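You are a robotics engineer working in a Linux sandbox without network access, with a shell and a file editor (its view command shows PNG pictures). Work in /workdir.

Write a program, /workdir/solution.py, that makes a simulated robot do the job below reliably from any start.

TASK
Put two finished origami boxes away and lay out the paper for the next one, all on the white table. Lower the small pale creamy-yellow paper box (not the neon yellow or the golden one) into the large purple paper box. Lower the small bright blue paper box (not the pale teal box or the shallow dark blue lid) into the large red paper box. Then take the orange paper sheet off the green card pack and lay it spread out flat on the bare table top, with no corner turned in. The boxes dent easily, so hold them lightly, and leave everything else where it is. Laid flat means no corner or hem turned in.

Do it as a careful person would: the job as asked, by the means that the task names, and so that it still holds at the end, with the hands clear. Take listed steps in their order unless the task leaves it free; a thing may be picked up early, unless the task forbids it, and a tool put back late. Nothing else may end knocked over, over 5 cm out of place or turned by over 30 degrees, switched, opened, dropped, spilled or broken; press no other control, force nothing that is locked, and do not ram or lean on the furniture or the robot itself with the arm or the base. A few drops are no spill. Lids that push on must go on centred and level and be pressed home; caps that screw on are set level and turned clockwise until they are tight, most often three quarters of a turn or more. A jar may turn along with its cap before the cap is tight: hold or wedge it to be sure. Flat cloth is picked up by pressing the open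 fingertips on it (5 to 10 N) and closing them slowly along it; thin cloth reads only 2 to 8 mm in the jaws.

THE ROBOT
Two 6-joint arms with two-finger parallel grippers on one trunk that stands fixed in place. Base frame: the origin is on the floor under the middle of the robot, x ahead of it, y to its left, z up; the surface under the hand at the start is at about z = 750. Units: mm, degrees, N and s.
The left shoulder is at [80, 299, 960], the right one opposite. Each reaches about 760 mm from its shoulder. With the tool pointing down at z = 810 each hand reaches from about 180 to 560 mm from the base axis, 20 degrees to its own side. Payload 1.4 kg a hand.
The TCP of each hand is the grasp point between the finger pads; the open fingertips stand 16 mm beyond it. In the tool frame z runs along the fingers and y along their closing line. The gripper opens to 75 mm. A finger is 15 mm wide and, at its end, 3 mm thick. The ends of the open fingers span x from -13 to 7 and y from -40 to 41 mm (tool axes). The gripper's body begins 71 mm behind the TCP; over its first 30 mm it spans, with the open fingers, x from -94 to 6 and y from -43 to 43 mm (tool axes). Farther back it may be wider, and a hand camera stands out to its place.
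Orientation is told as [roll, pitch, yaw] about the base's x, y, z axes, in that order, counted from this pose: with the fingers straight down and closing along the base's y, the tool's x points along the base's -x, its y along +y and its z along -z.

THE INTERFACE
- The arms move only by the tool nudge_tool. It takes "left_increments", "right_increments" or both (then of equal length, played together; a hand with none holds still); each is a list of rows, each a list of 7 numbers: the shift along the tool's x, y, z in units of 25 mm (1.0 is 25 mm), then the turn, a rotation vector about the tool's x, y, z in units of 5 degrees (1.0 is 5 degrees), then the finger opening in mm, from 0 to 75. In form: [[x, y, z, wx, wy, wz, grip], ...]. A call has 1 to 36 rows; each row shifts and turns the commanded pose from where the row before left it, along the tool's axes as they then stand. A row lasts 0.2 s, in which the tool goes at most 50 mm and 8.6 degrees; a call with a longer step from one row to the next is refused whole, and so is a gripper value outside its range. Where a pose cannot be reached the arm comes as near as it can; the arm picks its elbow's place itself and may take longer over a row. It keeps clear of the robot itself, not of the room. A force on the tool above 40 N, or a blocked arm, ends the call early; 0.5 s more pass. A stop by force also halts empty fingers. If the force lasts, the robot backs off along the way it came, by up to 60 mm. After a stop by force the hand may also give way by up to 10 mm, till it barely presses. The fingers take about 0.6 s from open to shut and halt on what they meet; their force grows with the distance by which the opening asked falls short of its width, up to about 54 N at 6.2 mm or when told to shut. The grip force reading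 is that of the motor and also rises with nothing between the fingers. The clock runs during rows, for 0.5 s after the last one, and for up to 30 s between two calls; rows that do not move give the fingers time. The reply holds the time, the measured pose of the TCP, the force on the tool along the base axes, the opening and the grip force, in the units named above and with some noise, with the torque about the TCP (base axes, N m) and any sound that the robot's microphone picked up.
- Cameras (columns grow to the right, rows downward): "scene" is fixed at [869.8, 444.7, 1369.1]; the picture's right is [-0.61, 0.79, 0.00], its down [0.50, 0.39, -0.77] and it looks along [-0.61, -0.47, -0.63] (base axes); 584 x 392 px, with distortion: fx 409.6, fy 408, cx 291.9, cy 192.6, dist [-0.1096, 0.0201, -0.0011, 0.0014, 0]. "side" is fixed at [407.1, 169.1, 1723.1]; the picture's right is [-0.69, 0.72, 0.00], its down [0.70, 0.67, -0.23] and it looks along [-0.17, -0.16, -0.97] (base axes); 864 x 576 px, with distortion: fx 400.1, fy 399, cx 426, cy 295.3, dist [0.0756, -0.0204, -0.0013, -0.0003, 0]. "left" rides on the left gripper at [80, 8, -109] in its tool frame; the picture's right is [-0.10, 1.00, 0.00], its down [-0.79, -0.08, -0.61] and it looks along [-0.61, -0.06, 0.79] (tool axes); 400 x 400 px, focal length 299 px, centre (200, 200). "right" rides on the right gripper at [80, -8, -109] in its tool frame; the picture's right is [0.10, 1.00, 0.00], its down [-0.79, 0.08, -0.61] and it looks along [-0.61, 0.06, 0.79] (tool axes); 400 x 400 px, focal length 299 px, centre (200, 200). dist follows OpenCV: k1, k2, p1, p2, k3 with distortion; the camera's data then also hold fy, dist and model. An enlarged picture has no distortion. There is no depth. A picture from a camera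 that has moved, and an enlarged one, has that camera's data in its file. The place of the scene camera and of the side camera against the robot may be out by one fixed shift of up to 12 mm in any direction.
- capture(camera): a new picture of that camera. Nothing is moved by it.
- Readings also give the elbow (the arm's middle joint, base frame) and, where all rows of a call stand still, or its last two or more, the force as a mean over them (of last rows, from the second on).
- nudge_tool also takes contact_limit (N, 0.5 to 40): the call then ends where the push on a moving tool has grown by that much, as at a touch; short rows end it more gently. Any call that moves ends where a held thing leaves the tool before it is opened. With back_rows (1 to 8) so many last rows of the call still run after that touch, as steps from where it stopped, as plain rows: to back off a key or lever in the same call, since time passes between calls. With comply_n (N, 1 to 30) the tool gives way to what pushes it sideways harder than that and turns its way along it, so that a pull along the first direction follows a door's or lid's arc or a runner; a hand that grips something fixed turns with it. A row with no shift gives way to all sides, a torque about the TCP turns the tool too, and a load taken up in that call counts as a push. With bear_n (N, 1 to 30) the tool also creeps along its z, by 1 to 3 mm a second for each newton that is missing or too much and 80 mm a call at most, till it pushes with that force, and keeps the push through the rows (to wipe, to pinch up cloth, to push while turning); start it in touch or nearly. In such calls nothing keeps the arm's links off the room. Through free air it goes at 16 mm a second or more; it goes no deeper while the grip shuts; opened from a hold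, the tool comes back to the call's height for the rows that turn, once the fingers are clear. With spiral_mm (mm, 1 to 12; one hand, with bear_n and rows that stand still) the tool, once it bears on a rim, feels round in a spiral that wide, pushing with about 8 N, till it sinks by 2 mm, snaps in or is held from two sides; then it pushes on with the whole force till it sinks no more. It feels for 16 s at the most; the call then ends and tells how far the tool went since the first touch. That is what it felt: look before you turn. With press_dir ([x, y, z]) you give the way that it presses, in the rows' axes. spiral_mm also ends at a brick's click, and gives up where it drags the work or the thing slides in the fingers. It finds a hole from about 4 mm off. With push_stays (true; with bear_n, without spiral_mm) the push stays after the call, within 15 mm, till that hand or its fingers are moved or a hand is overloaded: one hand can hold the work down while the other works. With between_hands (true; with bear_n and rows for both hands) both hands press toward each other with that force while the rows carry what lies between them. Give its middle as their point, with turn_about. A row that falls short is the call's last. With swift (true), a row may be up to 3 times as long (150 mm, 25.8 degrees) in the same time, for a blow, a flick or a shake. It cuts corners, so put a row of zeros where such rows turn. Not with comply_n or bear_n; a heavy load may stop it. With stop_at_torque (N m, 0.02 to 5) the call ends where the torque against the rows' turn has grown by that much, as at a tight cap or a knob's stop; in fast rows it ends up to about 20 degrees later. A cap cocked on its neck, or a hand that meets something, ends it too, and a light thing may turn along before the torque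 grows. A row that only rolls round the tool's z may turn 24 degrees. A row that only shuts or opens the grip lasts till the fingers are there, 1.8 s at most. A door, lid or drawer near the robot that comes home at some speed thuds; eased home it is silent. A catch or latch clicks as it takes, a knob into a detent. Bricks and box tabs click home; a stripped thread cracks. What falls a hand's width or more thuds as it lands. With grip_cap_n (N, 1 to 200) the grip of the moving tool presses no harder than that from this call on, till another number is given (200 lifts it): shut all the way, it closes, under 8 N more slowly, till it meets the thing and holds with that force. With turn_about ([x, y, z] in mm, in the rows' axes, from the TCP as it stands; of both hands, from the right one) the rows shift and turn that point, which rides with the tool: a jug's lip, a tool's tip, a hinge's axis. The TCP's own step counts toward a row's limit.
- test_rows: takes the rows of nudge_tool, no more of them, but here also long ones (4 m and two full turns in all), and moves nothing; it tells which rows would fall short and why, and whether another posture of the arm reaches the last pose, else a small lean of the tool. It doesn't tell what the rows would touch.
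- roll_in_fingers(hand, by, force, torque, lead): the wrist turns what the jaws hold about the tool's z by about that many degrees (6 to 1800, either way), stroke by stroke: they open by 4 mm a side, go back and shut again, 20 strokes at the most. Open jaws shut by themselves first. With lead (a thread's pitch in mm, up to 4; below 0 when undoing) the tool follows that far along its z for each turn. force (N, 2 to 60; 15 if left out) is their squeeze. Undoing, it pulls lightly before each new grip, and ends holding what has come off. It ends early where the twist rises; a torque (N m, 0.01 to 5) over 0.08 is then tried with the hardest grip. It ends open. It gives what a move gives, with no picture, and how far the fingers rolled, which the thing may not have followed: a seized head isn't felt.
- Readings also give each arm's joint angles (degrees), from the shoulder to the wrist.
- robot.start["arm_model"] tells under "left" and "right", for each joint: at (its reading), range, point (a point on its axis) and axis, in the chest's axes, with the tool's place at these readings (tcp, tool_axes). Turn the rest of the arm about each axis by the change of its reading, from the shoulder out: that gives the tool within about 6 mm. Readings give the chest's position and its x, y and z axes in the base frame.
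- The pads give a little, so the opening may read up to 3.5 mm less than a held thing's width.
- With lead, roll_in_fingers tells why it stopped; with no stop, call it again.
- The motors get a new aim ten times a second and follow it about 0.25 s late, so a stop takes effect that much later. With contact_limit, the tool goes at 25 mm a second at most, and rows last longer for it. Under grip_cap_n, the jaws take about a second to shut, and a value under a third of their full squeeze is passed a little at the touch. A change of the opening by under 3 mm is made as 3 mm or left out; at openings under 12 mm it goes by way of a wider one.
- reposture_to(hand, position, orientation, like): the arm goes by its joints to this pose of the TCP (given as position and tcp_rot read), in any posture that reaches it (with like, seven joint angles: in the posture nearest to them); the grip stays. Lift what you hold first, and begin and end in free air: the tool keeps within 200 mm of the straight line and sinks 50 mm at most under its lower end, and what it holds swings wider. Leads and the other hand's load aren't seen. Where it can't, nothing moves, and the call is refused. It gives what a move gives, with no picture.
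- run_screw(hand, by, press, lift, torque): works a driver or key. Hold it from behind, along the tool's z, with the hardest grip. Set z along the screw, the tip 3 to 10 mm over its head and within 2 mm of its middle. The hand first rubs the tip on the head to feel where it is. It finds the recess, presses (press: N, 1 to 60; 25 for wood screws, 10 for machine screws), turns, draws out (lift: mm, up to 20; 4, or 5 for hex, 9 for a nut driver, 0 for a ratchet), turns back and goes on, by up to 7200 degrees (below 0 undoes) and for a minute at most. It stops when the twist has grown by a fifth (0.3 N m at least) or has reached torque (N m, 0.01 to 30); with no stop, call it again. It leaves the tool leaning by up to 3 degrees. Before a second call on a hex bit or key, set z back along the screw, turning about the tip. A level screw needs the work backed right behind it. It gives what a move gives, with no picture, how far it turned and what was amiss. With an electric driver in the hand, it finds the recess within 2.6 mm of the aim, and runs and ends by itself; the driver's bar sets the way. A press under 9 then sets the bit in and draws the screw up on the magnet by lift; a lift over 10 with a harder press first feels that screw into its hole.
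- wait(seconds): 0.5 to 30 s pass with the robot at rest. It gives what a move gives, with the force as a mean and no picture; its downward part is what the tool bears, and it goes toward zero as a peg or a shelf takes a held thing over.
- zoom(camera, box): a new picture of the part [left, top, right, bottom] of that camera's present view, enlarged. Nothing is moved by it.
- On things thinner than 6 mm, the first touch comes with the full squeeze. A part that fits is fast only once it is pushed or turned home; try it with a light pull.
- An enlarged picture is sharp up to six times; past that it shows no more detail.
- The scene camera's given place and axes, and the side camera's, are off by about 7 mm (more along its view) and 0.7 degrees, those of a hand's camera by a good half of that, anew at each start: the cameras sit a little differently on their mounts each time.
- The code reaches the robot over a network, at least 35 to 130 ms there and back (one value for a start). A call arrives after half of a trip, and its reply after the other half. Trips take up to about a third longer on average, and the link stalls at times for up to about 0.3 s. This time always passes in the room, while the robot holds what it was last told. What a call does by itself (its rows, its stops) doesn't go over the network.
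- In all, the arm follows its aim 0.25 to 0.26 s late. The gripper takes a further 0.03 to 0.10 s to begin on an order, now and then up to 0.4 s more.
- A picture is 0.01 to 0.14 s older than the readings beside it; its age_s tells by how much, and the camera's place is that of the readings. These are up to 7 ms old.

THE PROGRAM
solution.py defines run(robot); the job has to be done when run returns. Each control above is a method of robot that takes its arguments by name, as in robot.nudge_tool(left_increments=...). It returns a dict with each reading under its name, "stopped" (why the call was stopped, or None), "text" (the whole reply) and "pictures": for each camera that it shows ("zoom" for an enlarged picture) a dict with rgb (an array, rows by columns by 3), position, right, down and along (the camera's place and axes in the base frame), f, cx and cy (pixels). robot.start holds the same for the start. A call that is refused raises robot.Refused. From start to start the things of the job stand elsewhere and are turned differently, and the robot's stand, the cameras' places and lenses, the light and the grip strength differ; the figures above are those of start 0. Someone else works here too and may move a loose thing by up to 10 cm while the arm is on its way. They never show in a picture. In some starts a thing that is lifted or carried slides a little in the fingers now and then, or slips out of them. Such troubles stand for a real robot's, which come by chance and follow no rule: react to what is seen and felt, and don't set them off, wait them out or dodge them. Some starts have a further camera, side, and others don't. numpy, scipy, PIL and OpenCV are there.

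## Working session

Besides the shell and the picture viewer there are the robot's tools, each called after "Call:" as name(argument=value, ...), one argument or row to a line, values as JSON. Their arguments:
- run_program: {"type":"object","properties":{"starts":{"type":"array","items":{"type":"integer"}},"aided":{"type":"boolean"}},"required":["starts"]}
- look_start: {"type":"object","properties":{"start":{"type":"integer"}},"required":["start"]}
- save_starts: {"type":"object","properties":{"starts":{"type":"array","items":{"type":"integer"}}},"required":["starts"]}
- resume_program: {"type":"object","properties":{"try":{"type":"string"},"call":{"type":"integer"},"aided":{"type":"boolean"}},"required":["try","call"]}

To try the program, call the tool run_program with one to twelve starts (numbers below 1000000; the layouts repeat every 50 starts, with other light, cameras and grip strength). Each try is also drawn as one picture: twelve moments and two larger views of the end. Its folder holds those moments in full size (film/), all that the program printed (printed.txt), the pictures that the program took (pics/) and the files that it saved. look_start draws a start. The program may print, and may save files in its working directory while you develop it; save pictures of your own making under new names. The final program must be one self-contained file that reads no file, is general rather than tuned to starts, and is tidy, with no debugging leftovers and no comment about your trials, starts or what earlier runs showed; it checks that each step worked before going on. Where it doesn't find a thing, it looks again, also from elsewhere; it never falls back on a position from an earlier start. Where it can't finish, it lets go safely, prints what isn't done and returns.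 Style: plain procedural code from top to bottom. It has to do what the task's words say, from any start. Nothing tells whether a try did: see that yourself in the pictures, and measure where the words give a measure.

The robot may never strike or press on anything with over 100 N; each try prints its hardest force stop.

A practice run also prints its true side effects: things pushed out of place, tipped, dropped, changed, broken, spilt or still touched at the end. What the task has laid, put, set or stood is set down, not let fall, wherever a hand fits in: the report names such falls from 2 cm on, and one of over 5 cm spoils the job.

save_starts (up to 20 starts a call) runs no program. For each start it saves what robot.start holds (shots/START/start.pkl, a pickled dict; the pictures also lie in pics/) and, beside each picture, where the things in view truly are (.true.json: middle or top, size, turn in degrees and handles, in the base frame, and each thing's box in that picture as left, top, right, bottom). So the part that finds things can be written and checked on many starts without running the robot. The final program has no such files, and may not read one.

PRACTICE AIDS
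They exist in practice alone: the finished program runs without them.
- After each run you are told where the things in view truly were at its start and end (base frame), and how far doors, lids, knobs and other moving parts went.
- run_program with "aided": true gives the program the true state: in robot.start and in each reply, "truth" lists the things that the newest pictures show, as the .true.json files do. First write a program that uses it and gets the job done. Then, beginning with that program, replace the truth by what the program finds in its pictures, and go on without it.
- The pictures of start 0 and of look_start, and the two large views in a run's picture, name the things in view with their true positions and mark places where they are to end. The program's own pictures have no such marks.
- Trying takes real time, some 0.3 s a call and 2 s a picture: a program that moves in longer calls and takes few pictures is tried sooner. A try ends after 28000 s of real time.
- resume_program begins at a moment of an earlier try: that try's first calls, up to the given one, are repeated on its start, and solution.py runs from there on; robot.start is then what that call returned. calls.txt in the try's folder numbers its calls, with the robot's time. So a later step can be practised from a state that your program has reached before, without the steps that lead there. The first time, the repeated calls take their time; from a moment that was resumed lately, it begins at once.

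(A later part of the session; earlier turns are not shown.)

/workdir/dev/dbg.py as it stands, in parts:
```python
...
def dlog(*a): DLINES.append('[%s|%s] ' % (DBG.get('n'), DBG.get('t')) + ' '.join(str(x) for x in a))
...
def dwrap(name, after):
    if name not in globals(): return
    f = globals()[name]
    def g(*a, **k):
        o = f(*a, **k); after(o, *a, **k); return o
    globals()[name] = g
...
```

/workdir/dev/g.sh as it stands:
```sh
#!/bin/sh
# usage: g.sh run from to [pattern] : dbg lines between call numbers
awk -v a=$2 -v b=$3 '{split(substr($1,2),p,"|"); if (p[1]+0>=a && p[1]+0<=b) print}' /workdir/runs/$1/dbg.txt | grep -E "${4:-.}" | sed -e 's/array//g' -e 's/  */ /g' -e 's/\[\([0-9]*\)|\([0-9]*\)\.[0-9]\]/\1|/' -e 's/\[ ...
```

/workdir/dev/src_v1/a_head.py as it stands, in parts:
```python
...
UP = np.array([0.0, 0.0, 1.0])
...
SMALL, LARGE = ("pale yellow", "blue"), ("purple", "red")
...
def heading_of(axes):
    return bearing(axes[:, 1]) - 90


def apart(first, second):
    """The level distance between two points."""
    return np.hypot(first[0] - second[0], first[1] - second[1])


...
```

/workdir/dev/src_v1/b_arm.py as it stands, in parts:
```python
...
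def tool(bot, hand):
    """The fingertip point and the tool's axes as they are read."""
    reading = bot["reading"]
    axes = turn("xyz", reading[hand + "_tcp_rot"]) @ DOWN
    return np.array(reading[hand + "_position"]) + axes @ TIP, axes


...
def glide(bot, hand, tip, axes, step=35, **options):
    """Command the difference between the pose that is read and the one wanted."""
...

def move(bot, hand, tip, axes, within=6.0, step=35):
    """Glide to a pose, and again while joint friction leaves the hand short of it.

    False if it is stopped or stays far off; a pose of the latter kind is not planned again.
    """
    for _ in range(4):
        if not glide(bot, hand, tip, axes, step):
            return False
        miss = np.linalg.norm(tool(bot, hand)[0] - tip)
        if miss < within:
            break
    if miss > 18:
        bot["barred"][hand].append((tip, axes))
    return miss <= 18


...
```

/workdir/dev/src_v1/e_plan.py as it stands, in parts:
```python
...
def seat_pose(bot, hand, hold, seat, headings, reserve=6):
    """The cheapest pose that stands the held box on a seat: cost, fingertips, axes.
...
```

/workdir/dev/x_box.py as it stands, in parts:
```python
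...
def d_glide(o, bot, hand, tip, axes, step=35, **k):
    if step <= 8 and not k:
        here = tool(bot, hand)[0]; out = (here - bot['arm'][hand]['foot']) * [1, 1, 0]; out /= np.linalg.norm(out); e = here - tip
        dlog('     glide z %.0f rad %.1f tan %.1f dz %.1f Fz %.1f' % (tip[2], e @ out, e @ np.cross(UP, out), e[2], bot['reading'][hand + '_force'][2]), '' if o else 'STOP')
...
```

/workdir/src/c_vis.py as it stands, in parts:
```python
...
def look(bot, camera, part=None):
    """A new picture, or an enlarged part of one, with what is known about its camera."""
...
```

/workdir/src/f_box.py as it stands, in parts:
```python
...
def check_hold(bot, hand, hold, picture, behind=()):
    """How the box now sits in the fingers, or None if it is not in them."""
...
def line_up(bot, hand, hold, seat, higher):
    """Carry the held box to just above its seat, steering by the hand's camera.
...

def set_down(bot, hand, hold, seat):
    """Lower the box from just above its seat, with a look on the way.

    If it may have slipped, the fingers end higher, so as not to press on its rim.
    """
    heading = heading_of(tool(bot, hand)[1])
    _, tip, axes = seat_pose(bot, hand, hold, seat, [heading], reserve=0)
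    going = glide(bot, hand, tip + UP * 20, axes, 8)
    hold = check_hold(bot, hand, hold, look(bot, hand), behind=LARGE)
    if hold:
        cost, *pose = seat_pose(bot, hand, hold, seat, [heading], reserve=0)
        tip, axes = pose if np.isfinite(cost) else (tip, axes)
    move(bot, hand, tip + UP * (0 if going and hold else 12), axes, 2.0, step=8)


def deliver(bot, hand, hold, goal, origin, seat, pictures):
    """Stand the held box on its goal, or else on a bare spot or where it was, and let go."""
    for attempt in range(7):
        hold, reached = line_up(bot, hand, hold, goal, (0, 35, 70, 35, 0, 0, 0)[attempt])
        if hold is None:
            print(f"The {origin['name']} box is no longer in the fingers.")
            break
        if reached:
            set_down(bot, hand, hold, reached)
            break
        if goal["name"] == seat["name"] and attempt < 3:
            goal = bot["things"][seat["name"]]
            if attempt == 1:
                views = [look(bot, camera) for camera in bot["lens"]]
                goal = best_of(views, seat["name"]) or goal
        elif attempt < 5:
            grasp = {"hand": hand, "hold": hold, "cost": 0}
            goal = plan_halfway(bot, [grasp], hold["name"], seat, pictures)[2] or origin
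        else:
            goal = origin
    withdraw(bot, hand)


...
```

```bash
cd /workdir && cp dev/final_v1.py solution.py; for r in 6027 5035 5008; do echo "# $r"; sh dev/g.sh 060_start$r 0 999 "OFFSET|glide|LOWER" 175 | sed -e 's/naive.plumb//' -e 's/OFFSET//' -e 's/glide//' | awk '/ top /{on=1} on{print} /LOW true/{n=3} n&&!--n{on=0}'; done
```

```text
# 6027
34|  top true [-2. 38. 64.] tilt 0 kept [-0.8 18.3 70.6]  (([-6.5, 38. , 60.5]), ([-4.8, 36.3, 61.7]), ([-1.6, 1.6]), ([96.4, 40.6]))
35|  z 817 rad 0.1 tan 1.7 dz 3.0 Fz -0.1 
36|  z 817 rad 0.5 tan 0.6 dz 2.4 Fz 2.9 
37|  z 817 rad -0.7 tan -0.8 dz -1.1 Fz 1.1 
38|  top true [1. 4. 55.] tilt 0 kept [-2.3 -1.1 52.7]  (([-1.1, 4.9, 52.8]), ([1.8, 3. , 52.9]), ([-3.2, 2.1]), ([97.9, 69.1]))
39|  z 810 rad -1.0 tan -0.8 dz -2.4 Fz -1.0 
40|  z 810 rad 0.5 tan -0.4 dz -0.4 Fz -1.1 
41|  top true [-2. 0. 47.] tilt 0 kept [-1.1 -1.3 46.1]  (([-3.5, 0.1, 44.5]), ([-1.4, -2.1, 44.5]), ([-2.8, 2.8]), ([97.8, 66.8]))
41| LOWER True held
42|  z 788 rad 0.5 tan 0.0 dz 3.6 Fz 1.0 
43|  LOW true [-1. 0. 30.] tilt 0 kept [-1. -0.3 26.4]  (([-2.7, -0.8, 26.9]), ([-1.3, -2.4, 26.9]), ([-3.1, 3.4]), ([96. , 52.2]))
44|  z 769 rad 1.3 tan 0.1 dz -0.6 Fz 0.0 
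46|  z 818 rad -5.0 tan -0.3 dz -6.7 Fz -2.4 
79|  top true [9. 35. 65.] tilt 0 kept [-1.6 6. 71.6]  (([4.8, 41.5, 61.2]), ([6. , 36.1, 64.4]), ([-1.1, 4.9]), ([97.3, 67.]))
80|  z 808 rad 0.8 tan 1.7 dz 5.1 Fz 1.0 
81|  z 808 rad -0.4 tan -1.0 dz -0.5 Fz 1.0 
82|  top true [3. 2. 53.] tilt 0 kept [-0.7 0.8 53.5]  (([1.5, 6.1, 52.5]), ([2.8, 0.9, 52.8]), ([-1.4, 5.6]), ([97.2, 52.4]))
83|  z 801 rad 4.4 tan -0.3 dz 2.9 Fz 2.1 
84|  z 801 rad -2.0 tan -0.4 dz -3.1 Fz 0.5 
85|  z 801 rad -1.6 tan -0.3 dz -2.7 Fz -1.1 
86|  z 801 rad -2.6 tan -0.1 dz -2.2 Fz -1.4 
87|  top true [-1. 3. 44.] tilt 0 kept [-1.6 3.2 44.]  (([-3.4, 6.6, 43.3]), ([-2.1, 2.1, 43.8]), ([-1.7, 5.9]), ([96.5, 40.5]))
87| LOWER True held
88|  z 778 rad 6.7 tan -0.9 dz 8.5 Fz 1.4 
89|  LOW true [5. -3. 32.] tilt 0 kept [4.9 -3.7 32.]  (([3.3, -0.5, 32.2]), ([4.3, -3.9, 31.8]), ([-1.6, 6.]), ([97.3, 46.3]))
90|  z 758 rad 0.1 tan -1.2 dz 0.1 Fz 2.0 
92|  z 808 rad -7.1 tan 0.7 dz -11.3 Fz -2.6 
# 5035
33|  top true [-4. 2. 52.] tilt 0 kept [-1.5 0.7 52.8]  (([2.1, 8.3, 50.1]), ([-1.3, 2.3, 50.7]), ([3.8, 6.8]), ([97.2, 90.2]))
34|  z 797 rad 0.5 tan -1.5 dz 0.3 Fz 1.2 
35|  top true [0. -1. 47.] tilt 0 kept [0.5 0.3 46.7]  (([5.8, 4.6, 44.9]), ([2.8, -1.4, 45.4]), ([3.8, 7.6]), ([97.2, 86.3]))
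36|  z 799 rad 0.6 tan -1.1 dz 0.1 Fz 0.4 
37|  top true [-2. 2. 48.] tilt 0 kept [0.7 1.1 46.7]  (([5.1, 9.6, 44.3]), ([0.9, 1.9, 45.6]), ([5.3, 9.8]), ([95.9, 86.7]))
37| LOWER True held
38|  z 777 rad 0.4 tan 0.0 dz 2.2 Fz 0.1 
39|  LOW true [-2. 2. 26.] tilt 0 kept [-0.1 1.8 25.1]  (([1.7, 5.1, 25.3]), ([-0.7, 2.1, 25.8]), ([5.5, 6.8]), ([95.9, 71.1]))
40|  z 758 rad 0.2 tan 0.5 dz -1.4 Fz 0.4 
42|  z 806 rad -5.6 tan -0.0 dz -16.3 Fz -2.5 
72|  top true [-20. -13. 81.] tilt 0 kept [-18.4 -15.8 72.6]  (([-13.6, -8.3, 81.3]), ([-17.6, -9.9, 80.3]), ([2.8, 1.1]), ([97.3, 92.2]))
73|  z 800 rad 1.3 tan 0.4 dz 4.2 Fz 0.3 
74|  z 800 rad -0.6 tan 0.9 dz -0.5 Fz 1.3 
75|  top true [-4. -1. 52.] tilt 0 kept [-2.3 1.1 53.6]  (([-0.4, 2.2, 50.7]), ([-3.3, 1.7, 50.6]), ([3.3, 0.6]), ([97.5, 78.]))
76|  z 795 rad -0.3 tan 0.9 dz 0.3 Fz 0.5 
77|  top true [-3. 0. 48.] tilt 0 kept [-1.8 1.1 46.5]  (([-0. , 3.2, 46.2]), ([-2.7, 3. , 46.1]), ([3.3, 0.3]), ([97.6, 74.6]))
77| LOWER True held
78|  z 772 rad 3.1 tan 0.5 dz 3.5 Fz 1.1 
79|  LOW true [1. 0. 28.] tilt 0 kept [1.3 2.5 26.7]  (([2.2, 1.9, 26.4]), ([0.9, 1.8, 26.5]), ([2.9, 0.4]), ([96.9, 59.4]))
80|  z 753 rad 0.3 tan -0.1 dz 0.0 Fz 1.9 
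82|  z 801 rad -4.5 tan -0.1 dz -14.4 Fz -2.0 
# 5008
30|  top true [8. -30. 58.] tilt 0 kept [-2.9 -28.8 71.5]  (([10.8, -31.3, 55.7]), ([8.4, -29.3, 57.1]), ([2.5, -2.]), ([96.9, 78.7]))
31|  z 812 rad 0.4 tan -0.2 dz 1.2 Fz 1.4 
32|  top true [3. -2. 56.] tilt 0 kept [2.1 -0.6 54.4]  (([6.2, -1.7, 54.2]), ([3.8, 0.5, 54.5]), ([2.6, -2.3]), ([98. , 89.3]))
33|  z 806 rad 0.5 tan 0.2 dz 0.9 Fz 2.3 
34|  top true [0. -1. 48.] tilt 0 kept [1.2 0.1 46.7]  (([3.3, -1. , 46.7]), ([0.9, 0.8, 46.8]), ([2.9, -2.2]), ([97.5, 82.8]))
34| LOWER True held
35|  z 783 rad -0.1 tan 1.2 dz -0.0 Fz 2.4 
36|  LOW true [1. -1. 25.] tilt 0 kept [1.1 0.6 24.1]  (([2.5, -0.2, 23.7]), ([1.2, 0.9, 23.8]), ([3.1, -2.5]), ([97. , 67.9]))
37|  z 762 rad -0.2 tan 0.4 dz -0.3 Fz 3.0 
39|  z 812 rad -4.4 tan 1.1 dz -5.5 Fz -2.0 
72|  top true [-10. -21. 74.] tilt 0 kept [-10.5 -20.3 70.8]  (([-8.4, -23.3, 71.2]), ([-9.1, -20.7, 71.9]), ([0.5, -2.]), ([97.2, 74.9]))
73|  z 813 rad -5.1 tan -1.8 dz 1.8 Fz 0.4 
74|  z 813 rad -0.6 tan -0.0 dz 0.3 Fz 0.5 
75|  top true [1. -4. 55.] tilt 0 kept [1.1 -1. 53.8]  (([2.3, -5. , 53.]), ([1.8, -2.3, 53.2]), ([0.6, -2.9]), ([97.8, 75.5]))
76|  z 807 rad 1.4 tan 1.0 dz 1.3 Fz 1.7 
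77|  z 807 rad 2.4 tan -0.7 dz 0.6 Fz 0.3 
78|  z 807 rad 2.1 tan -0.0 dz 0.3 Fz 1.2 
79|  z 807 rad 0.5 tan -0.2 dz -1.1 Fz 0.7 
80|  top true [1. -1. 47.] tilt 0 kept [1.8 -1. 45.3]  (([2.4, -1.9, 45.]), ([2.2, 0.8, 45.]), ([0.3, -3.3]), ([97.6, 70.3]))
80| LOWER True held
81|  z 785 rad -0.6 tan 1.3 dz 2.1 Fz 2.0 
82|  LOW true [-1. -1. 27.] tilt 0 kept [0.6 0.8 25.3]  (([0.6, -0.5, 25.]), ([0.6, 1.1, 24.9]), ([-0. , -3.5]), ([96.9, 55.6]))
83|  z 765 rad -0.2 tan 0.0 dz -0.5 Fz 1.7 
85|  z 815 rad -7.9 tan 0.8 dz -10.0 Fz -2.6 
```

```bash
cd /workdir && python3 - <<'E'
p='src/f_box.py'; s=open(p).read()
a=s.index('def set_down('); b=s.index('def deliver(')
s=s[:a]+'''def set_down(bot, hand, hold, seat):
    """Lower the box from just above its seat; False if it strays, slides or meets the rim.

    It passes the rim in short steps, each making up for what joint friction did to the last.
    If it may have slipped out by then, the fingers end higher, so as not to press on it.
    """
    heading = heading_of(tool(bot, hand)[1])
    _, tip, axes = seat_pose(bot, hand, hold, seat, [heading], reserve=0)
    going = all(glide(bot, hand, tip + UP * height, axes, 8) for height in (37, 31, 25, 19))
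    if not going or apart(tool(bot, hand)[0], tip) > 6:
        return False
    hold = check_hold(bot, hand, hold, look(bot, hand), behind=LARGE)
    if hold:
        cost, *pose = seat_pose(bot, hand, hold, seat, [heading], reserve=0)
        tip, axes = pose if np.isfinite(cost) else (tip, axes)
    move(bot, hand, tip + UP * (0 if hold else 12), axes, 2.0, step=8, contact_limit=8)
    return hold is None or tool(bot, hand)[0][2] < tip[2] + 10


'''+s[b:]
s=s.replace('''    for attempt in range(7):
        hold, reached = line_up(bot, hand, hold, goal, (0, 35, 70, 35, 0, 0, 0)[attempt])
''','''    for attempt, higher in enumerate((0, 35, 70, 35, 0, 0, 0)):
        hold, reached = line_up(bot, hand, hold, goal, higher)
''')
s=s.replace('''        if reached:
            set_down(bot, hand, hold, reached)
            break
''','''        if reached and set_down(bot, hand, hold, reached):
            break
''')
open(p,'w').write(s)
p='src/b_arm.py'; s=open(p).read()
s=s.replace("def move(bot, hand, tip, axes, within=6.0, step=35):","def move(bot, hand, tip, axes, within=6.0, step=35, **options):").replace("if not glide(bot, hand, tip, axes, step):","if not glide(bot, hand, tip, axes, step, **options):")
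open(p,'w').write(s)
p='dev/x_box.py'; s=open(p).read()
s=s.replace("if step <= 8 and not k:","if step <= 8 and not k.get('bear_n'):")
s+="dwrap('set_down', lambda o, *a: dlog('SETDOWN', o))\n"
open(p,'w').write(s)
E
grep -c SETDOWN dev/dbg.py; sh dev/mk.sh dev/x_box.py; cat > dev/desc.py <<'E'
import re,glob,sys,numpy as np
for f in sorted(glob.glob('/workdir/runs/'+sys.argv[1]+'*/dbg.txt')):
    L=open(f).read().splitlines(); on=False
    for l in L:
        if 'LOWER True' in l: on=True; out=[]
        elif 'LOWER False' in l: print(f.split('/')[-2][9:],'LOWER False')
        elif on and 'glide z' in l:
            m=re.search(r'rad (\S+) tan (\S+) dz (\S+) Fz (\S+)',l); out.append('%.0f/%.0f%s'%(np.hypot(float(m[1]),float(m[2])),float(m[3]),'!F'+m[4] if 'STOP' in l else ''))
        elif on and 'OFFSET LOW' in l: out.append(re.search(r'true \[[^\]]*\] tilt \d+',l)[0].replace('  ',' '))
        elif on and 'SETDOWN' in l: print(f.split('/')[-2][9:],' '.join(out),l.split()[-1]); on=False
E
```

```text
0
```

Call:
run_program(
  starts=[6027,5019,5042,5002,5011,5009],
  aided=true,
)

```text
start 6027: the program ran to its end; ended at 147 s after 112 calls; force stops 0; side effects: none; picture: runs/061_start6027/film.png
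truly, at the start (base frame, mm): pale yellow paper box middle [602.0, 231.0, 788.0], turned -65.0 degrees; purple large paper box middle [317.0, 256.0, 768.0], turned 109.0 degrees; blue paper box middle [566.0, 233.0, 763.0], turned -64.0 degrees; red large paper box middle [355.0, 107.0, 768.0], turned -31.0 degrees; orange paper sheet middle [360.0, -80.0, 763.0], its own corners [[280.0, -10.0, 763.0], [290.0, -160.0, 763.0], [440.0, -150.0, 763.0], [430.0, 0.0, 763.0]], 100% lying open; white craft table top [490.0, 0.0, 750.0], turned -90.0 degrees; sealed card pack middle [360.0, -80.0, 756.0], turned -90.0 degrees; coat button middle [530.0, 360.0, 752.0], turned -61.0 degrees; coat button middle [505.0, 420.0, 752.0], turned -24.0 degrees; coat button middle [490.0, 500.0, 752.0], turned -19.0 degrees; coat button middle [570.0, 410.0, 752.0], turned -77.0 degrees; coat button middle [540.0, 470.0, 752.0], turned -40.0 degrees; pale green paper sheet middle [570.0, 0.0, 751.0], its own corners [[498.0, 78.0, 752.0], [492.0, -72.0, 754.0], [641.0, -78.0, 750.0], [648.0, 72.0, 750.0]], 100% lying open; coat button middle [610.0, 360.0, 752.0], turned -3.0 degrees; coat button middle [600.0, 465.0, 752.0], turned -56.0 degrees; neon yellow paper box middle [646.0, 212.0, 763.0], turned -62.0 degrees
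truly, at the end (base frame, mm): pale yellow paper box middle [313.0, 257.0, 764.0], turned -159.0 degrees; purple large paper box middle [318.0, 257.0, 768.0], turned 109.0 degrees; blue paper box middle [348.0, 108.0, 764.0], turned -120.0 degrees; red large paper box middle [348.0, 112.0, 768.0], turned -30.0 degrees; orange paper sheet middle [360.0, -80.0, 763.0], its own corners [[280.0, -10.0, 763.0], [290.0, -160.0, 763.0], [440.0, -150.0, 763.0], [430.0, 0.0, 763.0]], 100% lying open; white craft table top [490.0, 0.0, 750.0], turned -90.0 degrees; coat button middle [490.0, 500.0, 752.0], turned -19.0 degrees; coat button middle [505.0, 420.0, 752.0], turned -24.0 degrees; coat button middle [530.0, 360.0, 752.0], turned -61.0 degrees; coat button middle [540.0, 470.0, 752.0], turned -40.0 degrees; eraser middle [530.0, 560.0, 756.0], turned -70.0 degrees; coat button middle [570.0, 410.0, 752.0], turned -77.0 degrees

start 5019: the program ran to its end; ended at 290 s after 215 calls; force stops 0; side effects: none; picture: runs/061_start5019/film.png
truly, at the start (base frame, mm): pale yellow paper box middle [589.0, -332.0, 788.0], turned -110.0 degrees; purple large paper box middle [626.0, 15.0, 768.0], turned 21.0 degrees; blue paper box middle [565.0, -306.0, 763.0], turned -109.0 degrees; red large paper box middle [452.0, -32.0, 768.0], turned -177.0 degrees; orange paper sheet middle [198.0, -382.0, 763.0], its own corners [[191.0, -276.0, 763.0], [92.0, -389.0, 763.0], [205.0, -488.0, 763.0], [304.0, -374.0, 763.0]], 100% lying open; white craft table top [346.0, -417.0, 750.0], turned -135.0 degrees; sealed card pack middle [198.0, -382.0, 756.0], turned -135.0 degrees; pale green paper sheet middle [403.0, -473.0, 751.0], its own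 corners [[407.0, -367.0, 752.0], [297.0, -469.0, 754.0], [398.0, -579.0, 750.0], [509.0, -478.0, 750.0]], 100% lying open; pale teal paper box middle [546.0, -529.0, 788.0], turned -93.0 degrees; green paper box middle [514.0, -559.0, 763.0], turned -166.0 degrees; golden yellow paper box middle [440.0, -627.0, 763.0], turned -180.0 degrees; hot pink paper box middle [571.0, -487.0, 763.0], turned -152.0 degrees; neon yellow paper box middle [606.0, -377.0, 763.0], turned -107.0 degrees; bone folder middle [194.0, -697.0, 753.0], turned -51.0 degrees
truly, at the end (base frame, mm): pale yellow paper box middle [615.0, 20.0, 764.0], turned -67.0 degrees; purple large paper box middle [611.0, 18.0, 768.0], turned 27.0 degrees; blue paper box middle [448.0, -39.0, 764.0], turned -88.0 degrees; red large paper box middle [446.0, -34.0, 768.0], turned -178.0 degrees; orange paper sheet middle [198.0, -382.0, 763.0], its own corners [[191.0, -276.0, 763.0], [92.0, -389.0, 763.0], [205.0, -488.0, 763.0], [304.0, -374.0, 763.0]], 100% lying open; white craft table top [346.0, -417.0, 750.0], turned -135.0 degrees; sealed card pack middle [198.0, -382.0, 756.0], turned -135.0 degrees; pale green paper sheet middle [403.0, -473.0, 751.0], its own corners [[407.0, -367.0, 752.0], [297.0, -469.0, 754.0], [398.0, -579.0, 750.0], [509.0, -478.0, 750.0]], 100% lying open; bone folder middle [194.0, -697.0, 753.0], turned -51.0 degrees; golden yellow paper box middle [440.0, -627.0, 763.0], turned -180.0 degrees; pale teal paper box middle [546.0, -529.0, 788.0], turned -93.0 degrees; green paper box middle [514.0, -559.0, 763.0], turned -166.0 degrees; hot pink paper box middle [571.0, -487.0, 763.0], turned -152.0 degrees
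The left hand: stopped in row 3 (left hand): the force on the tool changed by as much as was asked; the commanded pose now lies on the row's line, as far along as the tool got
The left hand: stopped in row 2 (left hand): the force on the tool changed by as much as was asked; the commanded pose now lies on the row's line, as far along as the tool got
The left hand: stopped in row 5 (left hand): the force on the tool changed by as much as was asked; the commanded pose now lies on the row's line, as far along as the tool got

start 5042: the program ran to its end; ended at 247 s after 172 calls; force stops 0; side effects: none; picture: runs/061_start5042/film.png
truly, at the start (base frame, mm): pale yellow paper box middle [589.0, -262.0, 788.0], turned -110.0 degrees; purple large paper box middle [655.0, 140.0, 768.0], turned 25.0 degrees; blue paper box middle [565.0, -235.0, 763.0], turned -109.0 degrees; red large paper box middle [421.0, -30.0, 768.0], turned 81.0 degrees; orange paper sheet middle [198.0, -311.0, 763.0], its own corners [[191.0, -205.0, 763.0], [92.0, -319.0, 763.0], [205.0, -417.0, 763.0], [304.0, -304.0, 763.0]], 100% lying open; white craft table top [347.0, -346.0, 750.0], turned -135.0 degrees; sealed card pack middle [198.0, -311.0, 756.0], turned -135.0 degrees; pale green paper sheet middle [403.0, -403.0, 751.0], its own corners [[407.0, -297.0, 752.0], [297.0, -398.0, 754.0], [398.0, -509.0, 750.0], [509.0, -407.0, 750.0]], 100% lying open; pale teal paper box middle [546.0, -458.0, 788.0], turned -93.0 degrees; neon yellow paper box middle [606.0, -306.0, 763.0], turned -107.0 degrees; hot pink paper box middle [571.0, -416.0, 763.0], turned -152.0 degrees; green paper box middle [514.0, -488.0, 763.0], turned -166.0 degrees; golden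 yellow paper box middle [441.0, -557.0, 763.0], turned -180.0 degrees; coat button middle [629.0, -120.0, 752.0], turned -106.0 degrees; coat button middle [686.0, -177.0, 752.0], turned -48.0 degrees
truly, at the end (base frame, mm): pale yellow paper box middle [649.0, 141.0, 764.0], turned 20.0 degrees; purple large paper box middle [649.0, 145.0, 768.0], turned 20.0 degrees; blue paper box middle [419.0, -37.0, 764.0], turned -101.0 degrees; red large paper box middle [417.0, -31.0, 768.0], turned 80.0 degrees; orange paper sheet middle [198.0, -311.0, 763.0], its own corners [[191.0, -205.0, 763.0], [92.0, -319.0, 763.0], [205.0, -417.0, 763.0], [304.0, -304.0, 763.0]], 100% lying open; white craft table top [347.0, -346.0, 750.0], turned -135.0 degrees; sealed card pack middle [198.0, -311.0, 756.0], turned -135.0 degrees; pale green paper sheet middle [403.0, -403.0, 751.0], its own corners [[407.0, -297.0, 752.0], [297.0, -398.0, 754.0], [398.0, -509.0, 750.0], [509.0, -407.0, 750.0]], 100% lying open; bone folder middle [195.0, -626.0, 753.0], turned -51.0 degrees; golden yellow paper box middle [441.0, -557.0, 763.0], turned -180.0 degrees; green paper box middle [514.0, -488.0, 763.0], turned -166.0 degrees; pale teal paper box middle [546.0, -458.0, 788.0], turned -93.0 degrees; hot pink paper box middle [571.0, -416.0, 763.0], turned -152.0 degrees; rubber stamp middle [283.0, -778.0, 789.0], turned -125.0 degrees
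The left hand: stopped in row 3 (left hand): the held thing left the tool; the commanded pose is now the measured one
The left hand: stopped in row 2 (left hand): the held thing left the tool; the commanded pose is now the measured one
The left hand: stopped in row 2 (left hand): the held thing left the tool; the commanded pose is now the measured one
The left hand: stopped in row 2 (left hand): the held thing left the tool; the commanded pose is now the measured one
The left hand: stopped in row 2 (left hand): the held thing left the tool; the commanded pose is now the measured one

start 5002: the program ran to its end; ended at 158 s after 118 calls; force stops 0; side effects: none; picture: runs/061_start5002/film.png
truly, at the start (base frame, mm): pale yellow paper box middle [602.0, 231.0, 788.0], turned -65.0 degrees; purple large paper box middle [384.0, 279.0, 768.0], turned 119.0 degrees; blue paper box middle [566.0, 233.0, 763.0], turned -64.0 degrees; red large paper box middle [283.0, 149.0, 768.0], turned 63.0 degrees; orange paper sheet middle [360.0, -80.0, 763.0], its own corners [[280.0, -10.0, 763.0], [290.0, -160.0, 763.0], [440.0, -150.0, 763.0], [430.0, 0.0, 763.0]], 100% lying open; white craft table top [490.0, 0.0, 750.0], turned -90.0 degrees; sealed card pack middle [360.0, -80.0, 756.0], turned -90.0 degrees; coat button middle [530.0, 360.0, 752.0], turned -61.0 degrees; coat button middle [505.0, 420.0, 752.0], turned -24.0 degrees; pale green paper sheet middle [570.0, 0.0, 751.0], its own corners [[498.0, 78.0, 752.0], [492.0, -72.0, 754.0], [641.0, -78.0, 750.0], [648.0, 72.0, 750.0]], 100% lying open; coat button middle [570.0, 410.0, 752.0], turned -77.0 degrees; coat button middle [490.0, 500.0, 752.0], turned -19.0 degrees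; coat button middle [610.0, 360.0, 752.0], turned -3.0 degrees; coat button middle [540.0, 470.0, 752.0], turned -40.0 degrees; neon yellow paper box middle [646.0, 212.0, 763.0], turned -62.0 degrees; coat button middle [600.0, 465.0, 752.0], turned -56.0 degrees
truly, at the end (base frame, mm): pale yellow paper box middle [382.0, 276.0, 764.0], turned -62.0 degrees; purple large paper box middle [383.0, 280.0, 768.0], turned 120.0 degrees; blue paper box middle [282.0, 151.0, 764.0], turned 155.0 degrees; red large paper box middle [286.0, 148.0, 768.0], turned 62.0 degrees; orange paper sheet middle [360.0, -80.0, 763.0], its own corners [[280.0, -10.0, 763.0], [290.0, -160.0, 763.0], [440.0, -150.0, 763.0], [430.0, 0.0, 763.0]], 100% lying open; white craft table top [490.0, 0.0, 750.0], turned -90.0 degrees; coat button middle [490.0, 500.0, 752.0], turned -19.0 degrees; coat button middle [505.0, 420.0, 752.0], turned -24.0 degrees; coat button middle [530.0, 360.0, 752.0], turned -61.0 degrees; coat button middle [540.0, 470.0, 752.0], turned -40.0 degrees; eraser middle [530.0, 560.0, 756.0], turned -70.0 degrees; coat button middle [570.0, 410.0, 752.0], turned -77.0 degrees

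start 5011: the program ran to its end; ended at 130 s after 93 calls; force stops 0; side effects: none; picture: runs/061_start5011/film.png
truly, at the start (base frame, mm): pale yellow paper box middle [554.0, -297.0, 788.0], turned -110.0 degrees; purple large paper box middle [395.0, -115.0, 768.0], turned 154.0 degrees; blue paper box middle [530.0, -271.0, 763.0], turned -109.0 degrees; red large paper box middle [218.0, -150.0, 768.0], turned -41.0 degrees; orange paper sheet middle [163.0, -346.0, 763.0], its own corners [[155.0, -241.0, 763.0], [57.0, -354.0, 763.0], [170.0, -452.0, 763.0], [269.0, -339.0, 763.0]], 100% lying open; white craft table top [311.0, -382.0, 750.0], turned -135.0 degrees; sealed card pack middle [163.0, -346.0, 756.0], turned -135.0 degrees; pale green paper sheet middle [367.0, -438.0, 751.0], its own corners [[372.0, -332.0, 752.0], [262.0, -434.0, 754.0], [363.0, -544.0, 750.0], [473.0, -443.0, 750.0]], 100% lying open; pale teal paper box middle [511.0, -494.0, 788.0], turned -93.0 degrees; green paper box middle [478.0, -524.0, 763.0], turned -166.0 degrees; golden yellow paper box middle [405.0, -592.0, 763.0], turned -180.0 degrees; hot pink paper box middle [536.0, -452.0, 763.0], turned -152.0 degrees; neon yellow paper box middle [571.0, -342.0, 763.0], turned -107.0 degrees; bone folder middle [159.0, -661.0, 753.0], turned -51.0 degrees; coat button middle [594.0, -155.0, 752.0], turned -106.0 degrees; coat button middle [619.0, -95.0, 752.0], turned -69.0 degrees
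truly, at the end (base frame, mm): pale yellow paper box middle [392.0, -120.0, 764.0], turned -115.0 degrees; purple large paper box middle [394.0, -115.0, 768.0], turned 154.0 degrees; blue paper box middle [221.0, -149.0, 764.0], turned -43.0 degrees; red large paper box middle [220.0, -151.0, 768.0], turned -42.0 degrees; orange paper sheet middle [163.0, -346.0, 763.0], its own corners [[155.0, -241.0, 763.0], [57.0, -354.0, 763.0], [170.0, -452.0, 763.0], [269.0, -339.0, 763.0]], 100% lying open; white craft table top [311.0, -382.0, 750.0], turned -135.0 degrees; pale green paper sheet middle [367.0, -438.0, 751.0], its own corners [[372.0, -332.0, 752.0], [262.0, -434.0, 754.0], [363.0, -544.0, 750.0], [473.0, -443.0, 750.0]], 100% lying open; sealed card pack middle [163.0, -346.0, 756.0], turned -135.0 degrees; golden yellow paper box middle [405.0, -592.0, 763.0], turned -180.0 degrees; pale teal paper box middle [511.0, -494.0, 788.0], turned -93.0 degrees; bone folder middle [159.0, -661.0, 753.0], turned -51.0 degrees; green paper box middle [478.0, -524.0, 763.0], turned -166.0 degrees; hot pink paper box middle [536.0, -452.0, 763.0], turned -152.0 degrees; neon yellow paper box middle [571.0, -342.0, 763.0], turned -107.0 degrees

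start 5009: the program ran to its end; ended at 153 s after 118 calls; force stops 0; side effects: none; picture: runs/061_start5009/film.png
truly, at the start (base frame, mm): pale yellow paper box middle [589.0, -191.0, 788.0], turned -110.0 degrees; purple large paper box middle [500.0, 60.0, 768.0], turned -38.0 degrees; blue paper box middle [565.0, -165.0, 763.0], turned -109.0 degrees; red large paper box middle [398.0, 4.0, 768.0], turned -167.0 degrees; orange paper sheet middle [198.0, -240.0, 763.0], its own corners [[191.0, -135.0, 763.0], [92.0, -248.0, 763.0], [205.0, -346.0, 763.0], [304.0, -233.0, 763.0]], 100% lying open; white craft table top [346.0, -276.0, 750.0], turned -135.0 degrees; pale green paper sheet middle [403.0, -332.0, 751.0], its own corners [[407.0, -226.0, 752.0], [297.0, -328.0, 754.0], [398.0, -438.0, 750.0], [509.0, -337.0, 750.0]], 100% lying open; sealed card pack middle [198.0, -240.0, 756.0], turned -135.0 degrees; pale teal paper box middle [546.0, -388.0, 788.0], turned -93.0 degrees; green paper box middle [514.0, -418.0, 763.0], turned -166.0 degrees; golden yellow paper box middle [440.0, -486.0, 763.0], turned -180.0 degrees; hot pink paper box middle [571.0, -346.0, 763.0], turned -152.0 degrees; neon yellow paper box middle [606.0, -236.0, 763.0], turned -107.0 degrees; bone folder middle [194.0, -555.0, 753.0], turned -51.0 degrees; coat button middle [629.0, -49.0, 752.0], turned -106.0 degrees; coat button middle [654.0, 11.0, 752.0], turned -69.0 degrees
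truly, at the end (base frame, mm): pale yellow paper box middle [496.0, 58.0, 764.0], turned -39.0 degrees; purple large paper box middle [496.0, 61.0, 768.0], turned -39.0 degrees; blue paper box middle [394.0, -2.0, 764.0], turned -78.0 degrees; red large paper box middle [398.0, 0.0, 768.0], turned -166.0 degrees; orange paper sheet middle [198.0, -240.0, 763.0], its own corners [[191.0, -135.0, 763.0], [92.0, -248.0, 763.0], [205.0, -346.0, 763.0], [304.0, -233.0, 763.0]], 100% lying open; white craft table top [346.0, -276.0, 750.0], turned -135.0 degrees; bone folder middle [194.0, -555.0, 753.0], turned -51.0 degrees; pale green paper sheet middle [403.0, -332.0, 751.0], its own corners [[407.0, -226.0, 752.0], [297.0, -328.0, 754.0], [398.0, -438.0, 750.0], [509.0, -337.0, 750.0]], 100% lying open; golden yellow paper box middle [440.0, -486.0, 763.0], turned -180.0 degrees; sealed card pack middle [198.0, -240.0, 756.0], turned -135.0 degrees; rubber stamp middle [283.0, -707.0, 789.0], turned -125.0 degrees; green paper box middle [514.0, -418.0, 763.0], turned -166.0 degrees; pale teal paper box middle [546.0, -388.0, 788.0], turned -93.0 degrees; glue stick cap middle [382.0, -778.0, 830.0], turned -135.0 degrees; hot pink paper box middle [571.0, -346.0, 763.0], turned -152.0 degrees; dark blue paper lid middle [495.0, -665.0, 759.0], turned -123.0 degrees
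The right hand: stopped in row 2 (right hand): the force on the tool changed by as much as was asked; the commanded pose now lies on the row's line, as far along as the tool got
The right hand: stopped in row 5 (right hand): the force on the tool changed by as much as was asked; the commanded pose now lies on the row's line, as far along as the tool got
The right hand: stopped in row 6 (right hand): the force on the tool changed by as much as was asked; the commanded pose now lies on the row's line, as far along as the tool got
```

```bash
cd /workdir && cp dev/final_v1.py solution.py; python3 dev/desc.py 061
```

```text
5002 1/-1 1/-1 2/2 0/-0 true [-2. -2. 25.] tilt 0 1/-0 True
5002 1/-0 2/-2 1/1 2/1 true [ 0. 1. 26.] tilt 0 4/-2 1/-1 True
5009 1/3 0/5 2/8 3/5 true [ 2. 1. 30.] tilt 0 3/19!F-1.3 False
5009 2/-1 1/3 1/2 1/-1 true [-1. -2. 23.] tilt 0 2/-2!F0.2 True
5009 1/1 3/5 1/2 2/4 true [ 1. 0. 29.] tilt 0 5/-3!F-0.6 True
5011 1/-1 4/3 1/-0 0/-0 true [ 0. -5. 27.] tilt 0 0/-0 True
5011 2/0 2/0 1/1 0/-0 true [ 0. -1. 23.] tilt 0 1/-1 True
5019 LOWER False
5019 LOWER False
5019 LOWER False
5019 LOWER False
5019 1/0 1/-1 1/1 1/0 1/0 True
5019 1/-0 1/1 1/2 2/-4 true [-1. 7. 21.] tilt 0 4/11!F-0.4 False
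5019 1/2 0/0 0/-0 3/-4 true [-2. 3. 19.] tilt 0 4/12!F0.4 False
5019 LOWER False
5019 0/-0 2/-1 1/-0 0/0 true [-1. 1. 23.] tilt 0 1/2!F-0.3 True
5019 3/2 0/1 0/0 0/1 true [ 1. -4. 26.] tilt 0 0/-1 True
5042 1/2 3/-3 2/2 1/-1 2/-1 1/0 True
5042 LOWER False
5042 LOWER False
5042 1/10 3/7 1/-1 1/3 true [ 0. -3. 26.] tilt 0 2/-1 True
5042 2/4 1/5 2/3 0/-1 true [ 1. -6. 25.] tilt 0 2/2 1/-1 True
6027 3/3 2/2 1/0 1/-0 true [-2. 2. 25.] tilt 0 1/1 True
6027 LOWER False
6027 LOWER False
6027 1/1 1/-0 1/-0 0/0 true [ 1. -2. 23.] tilt 0 2/-0 True
```

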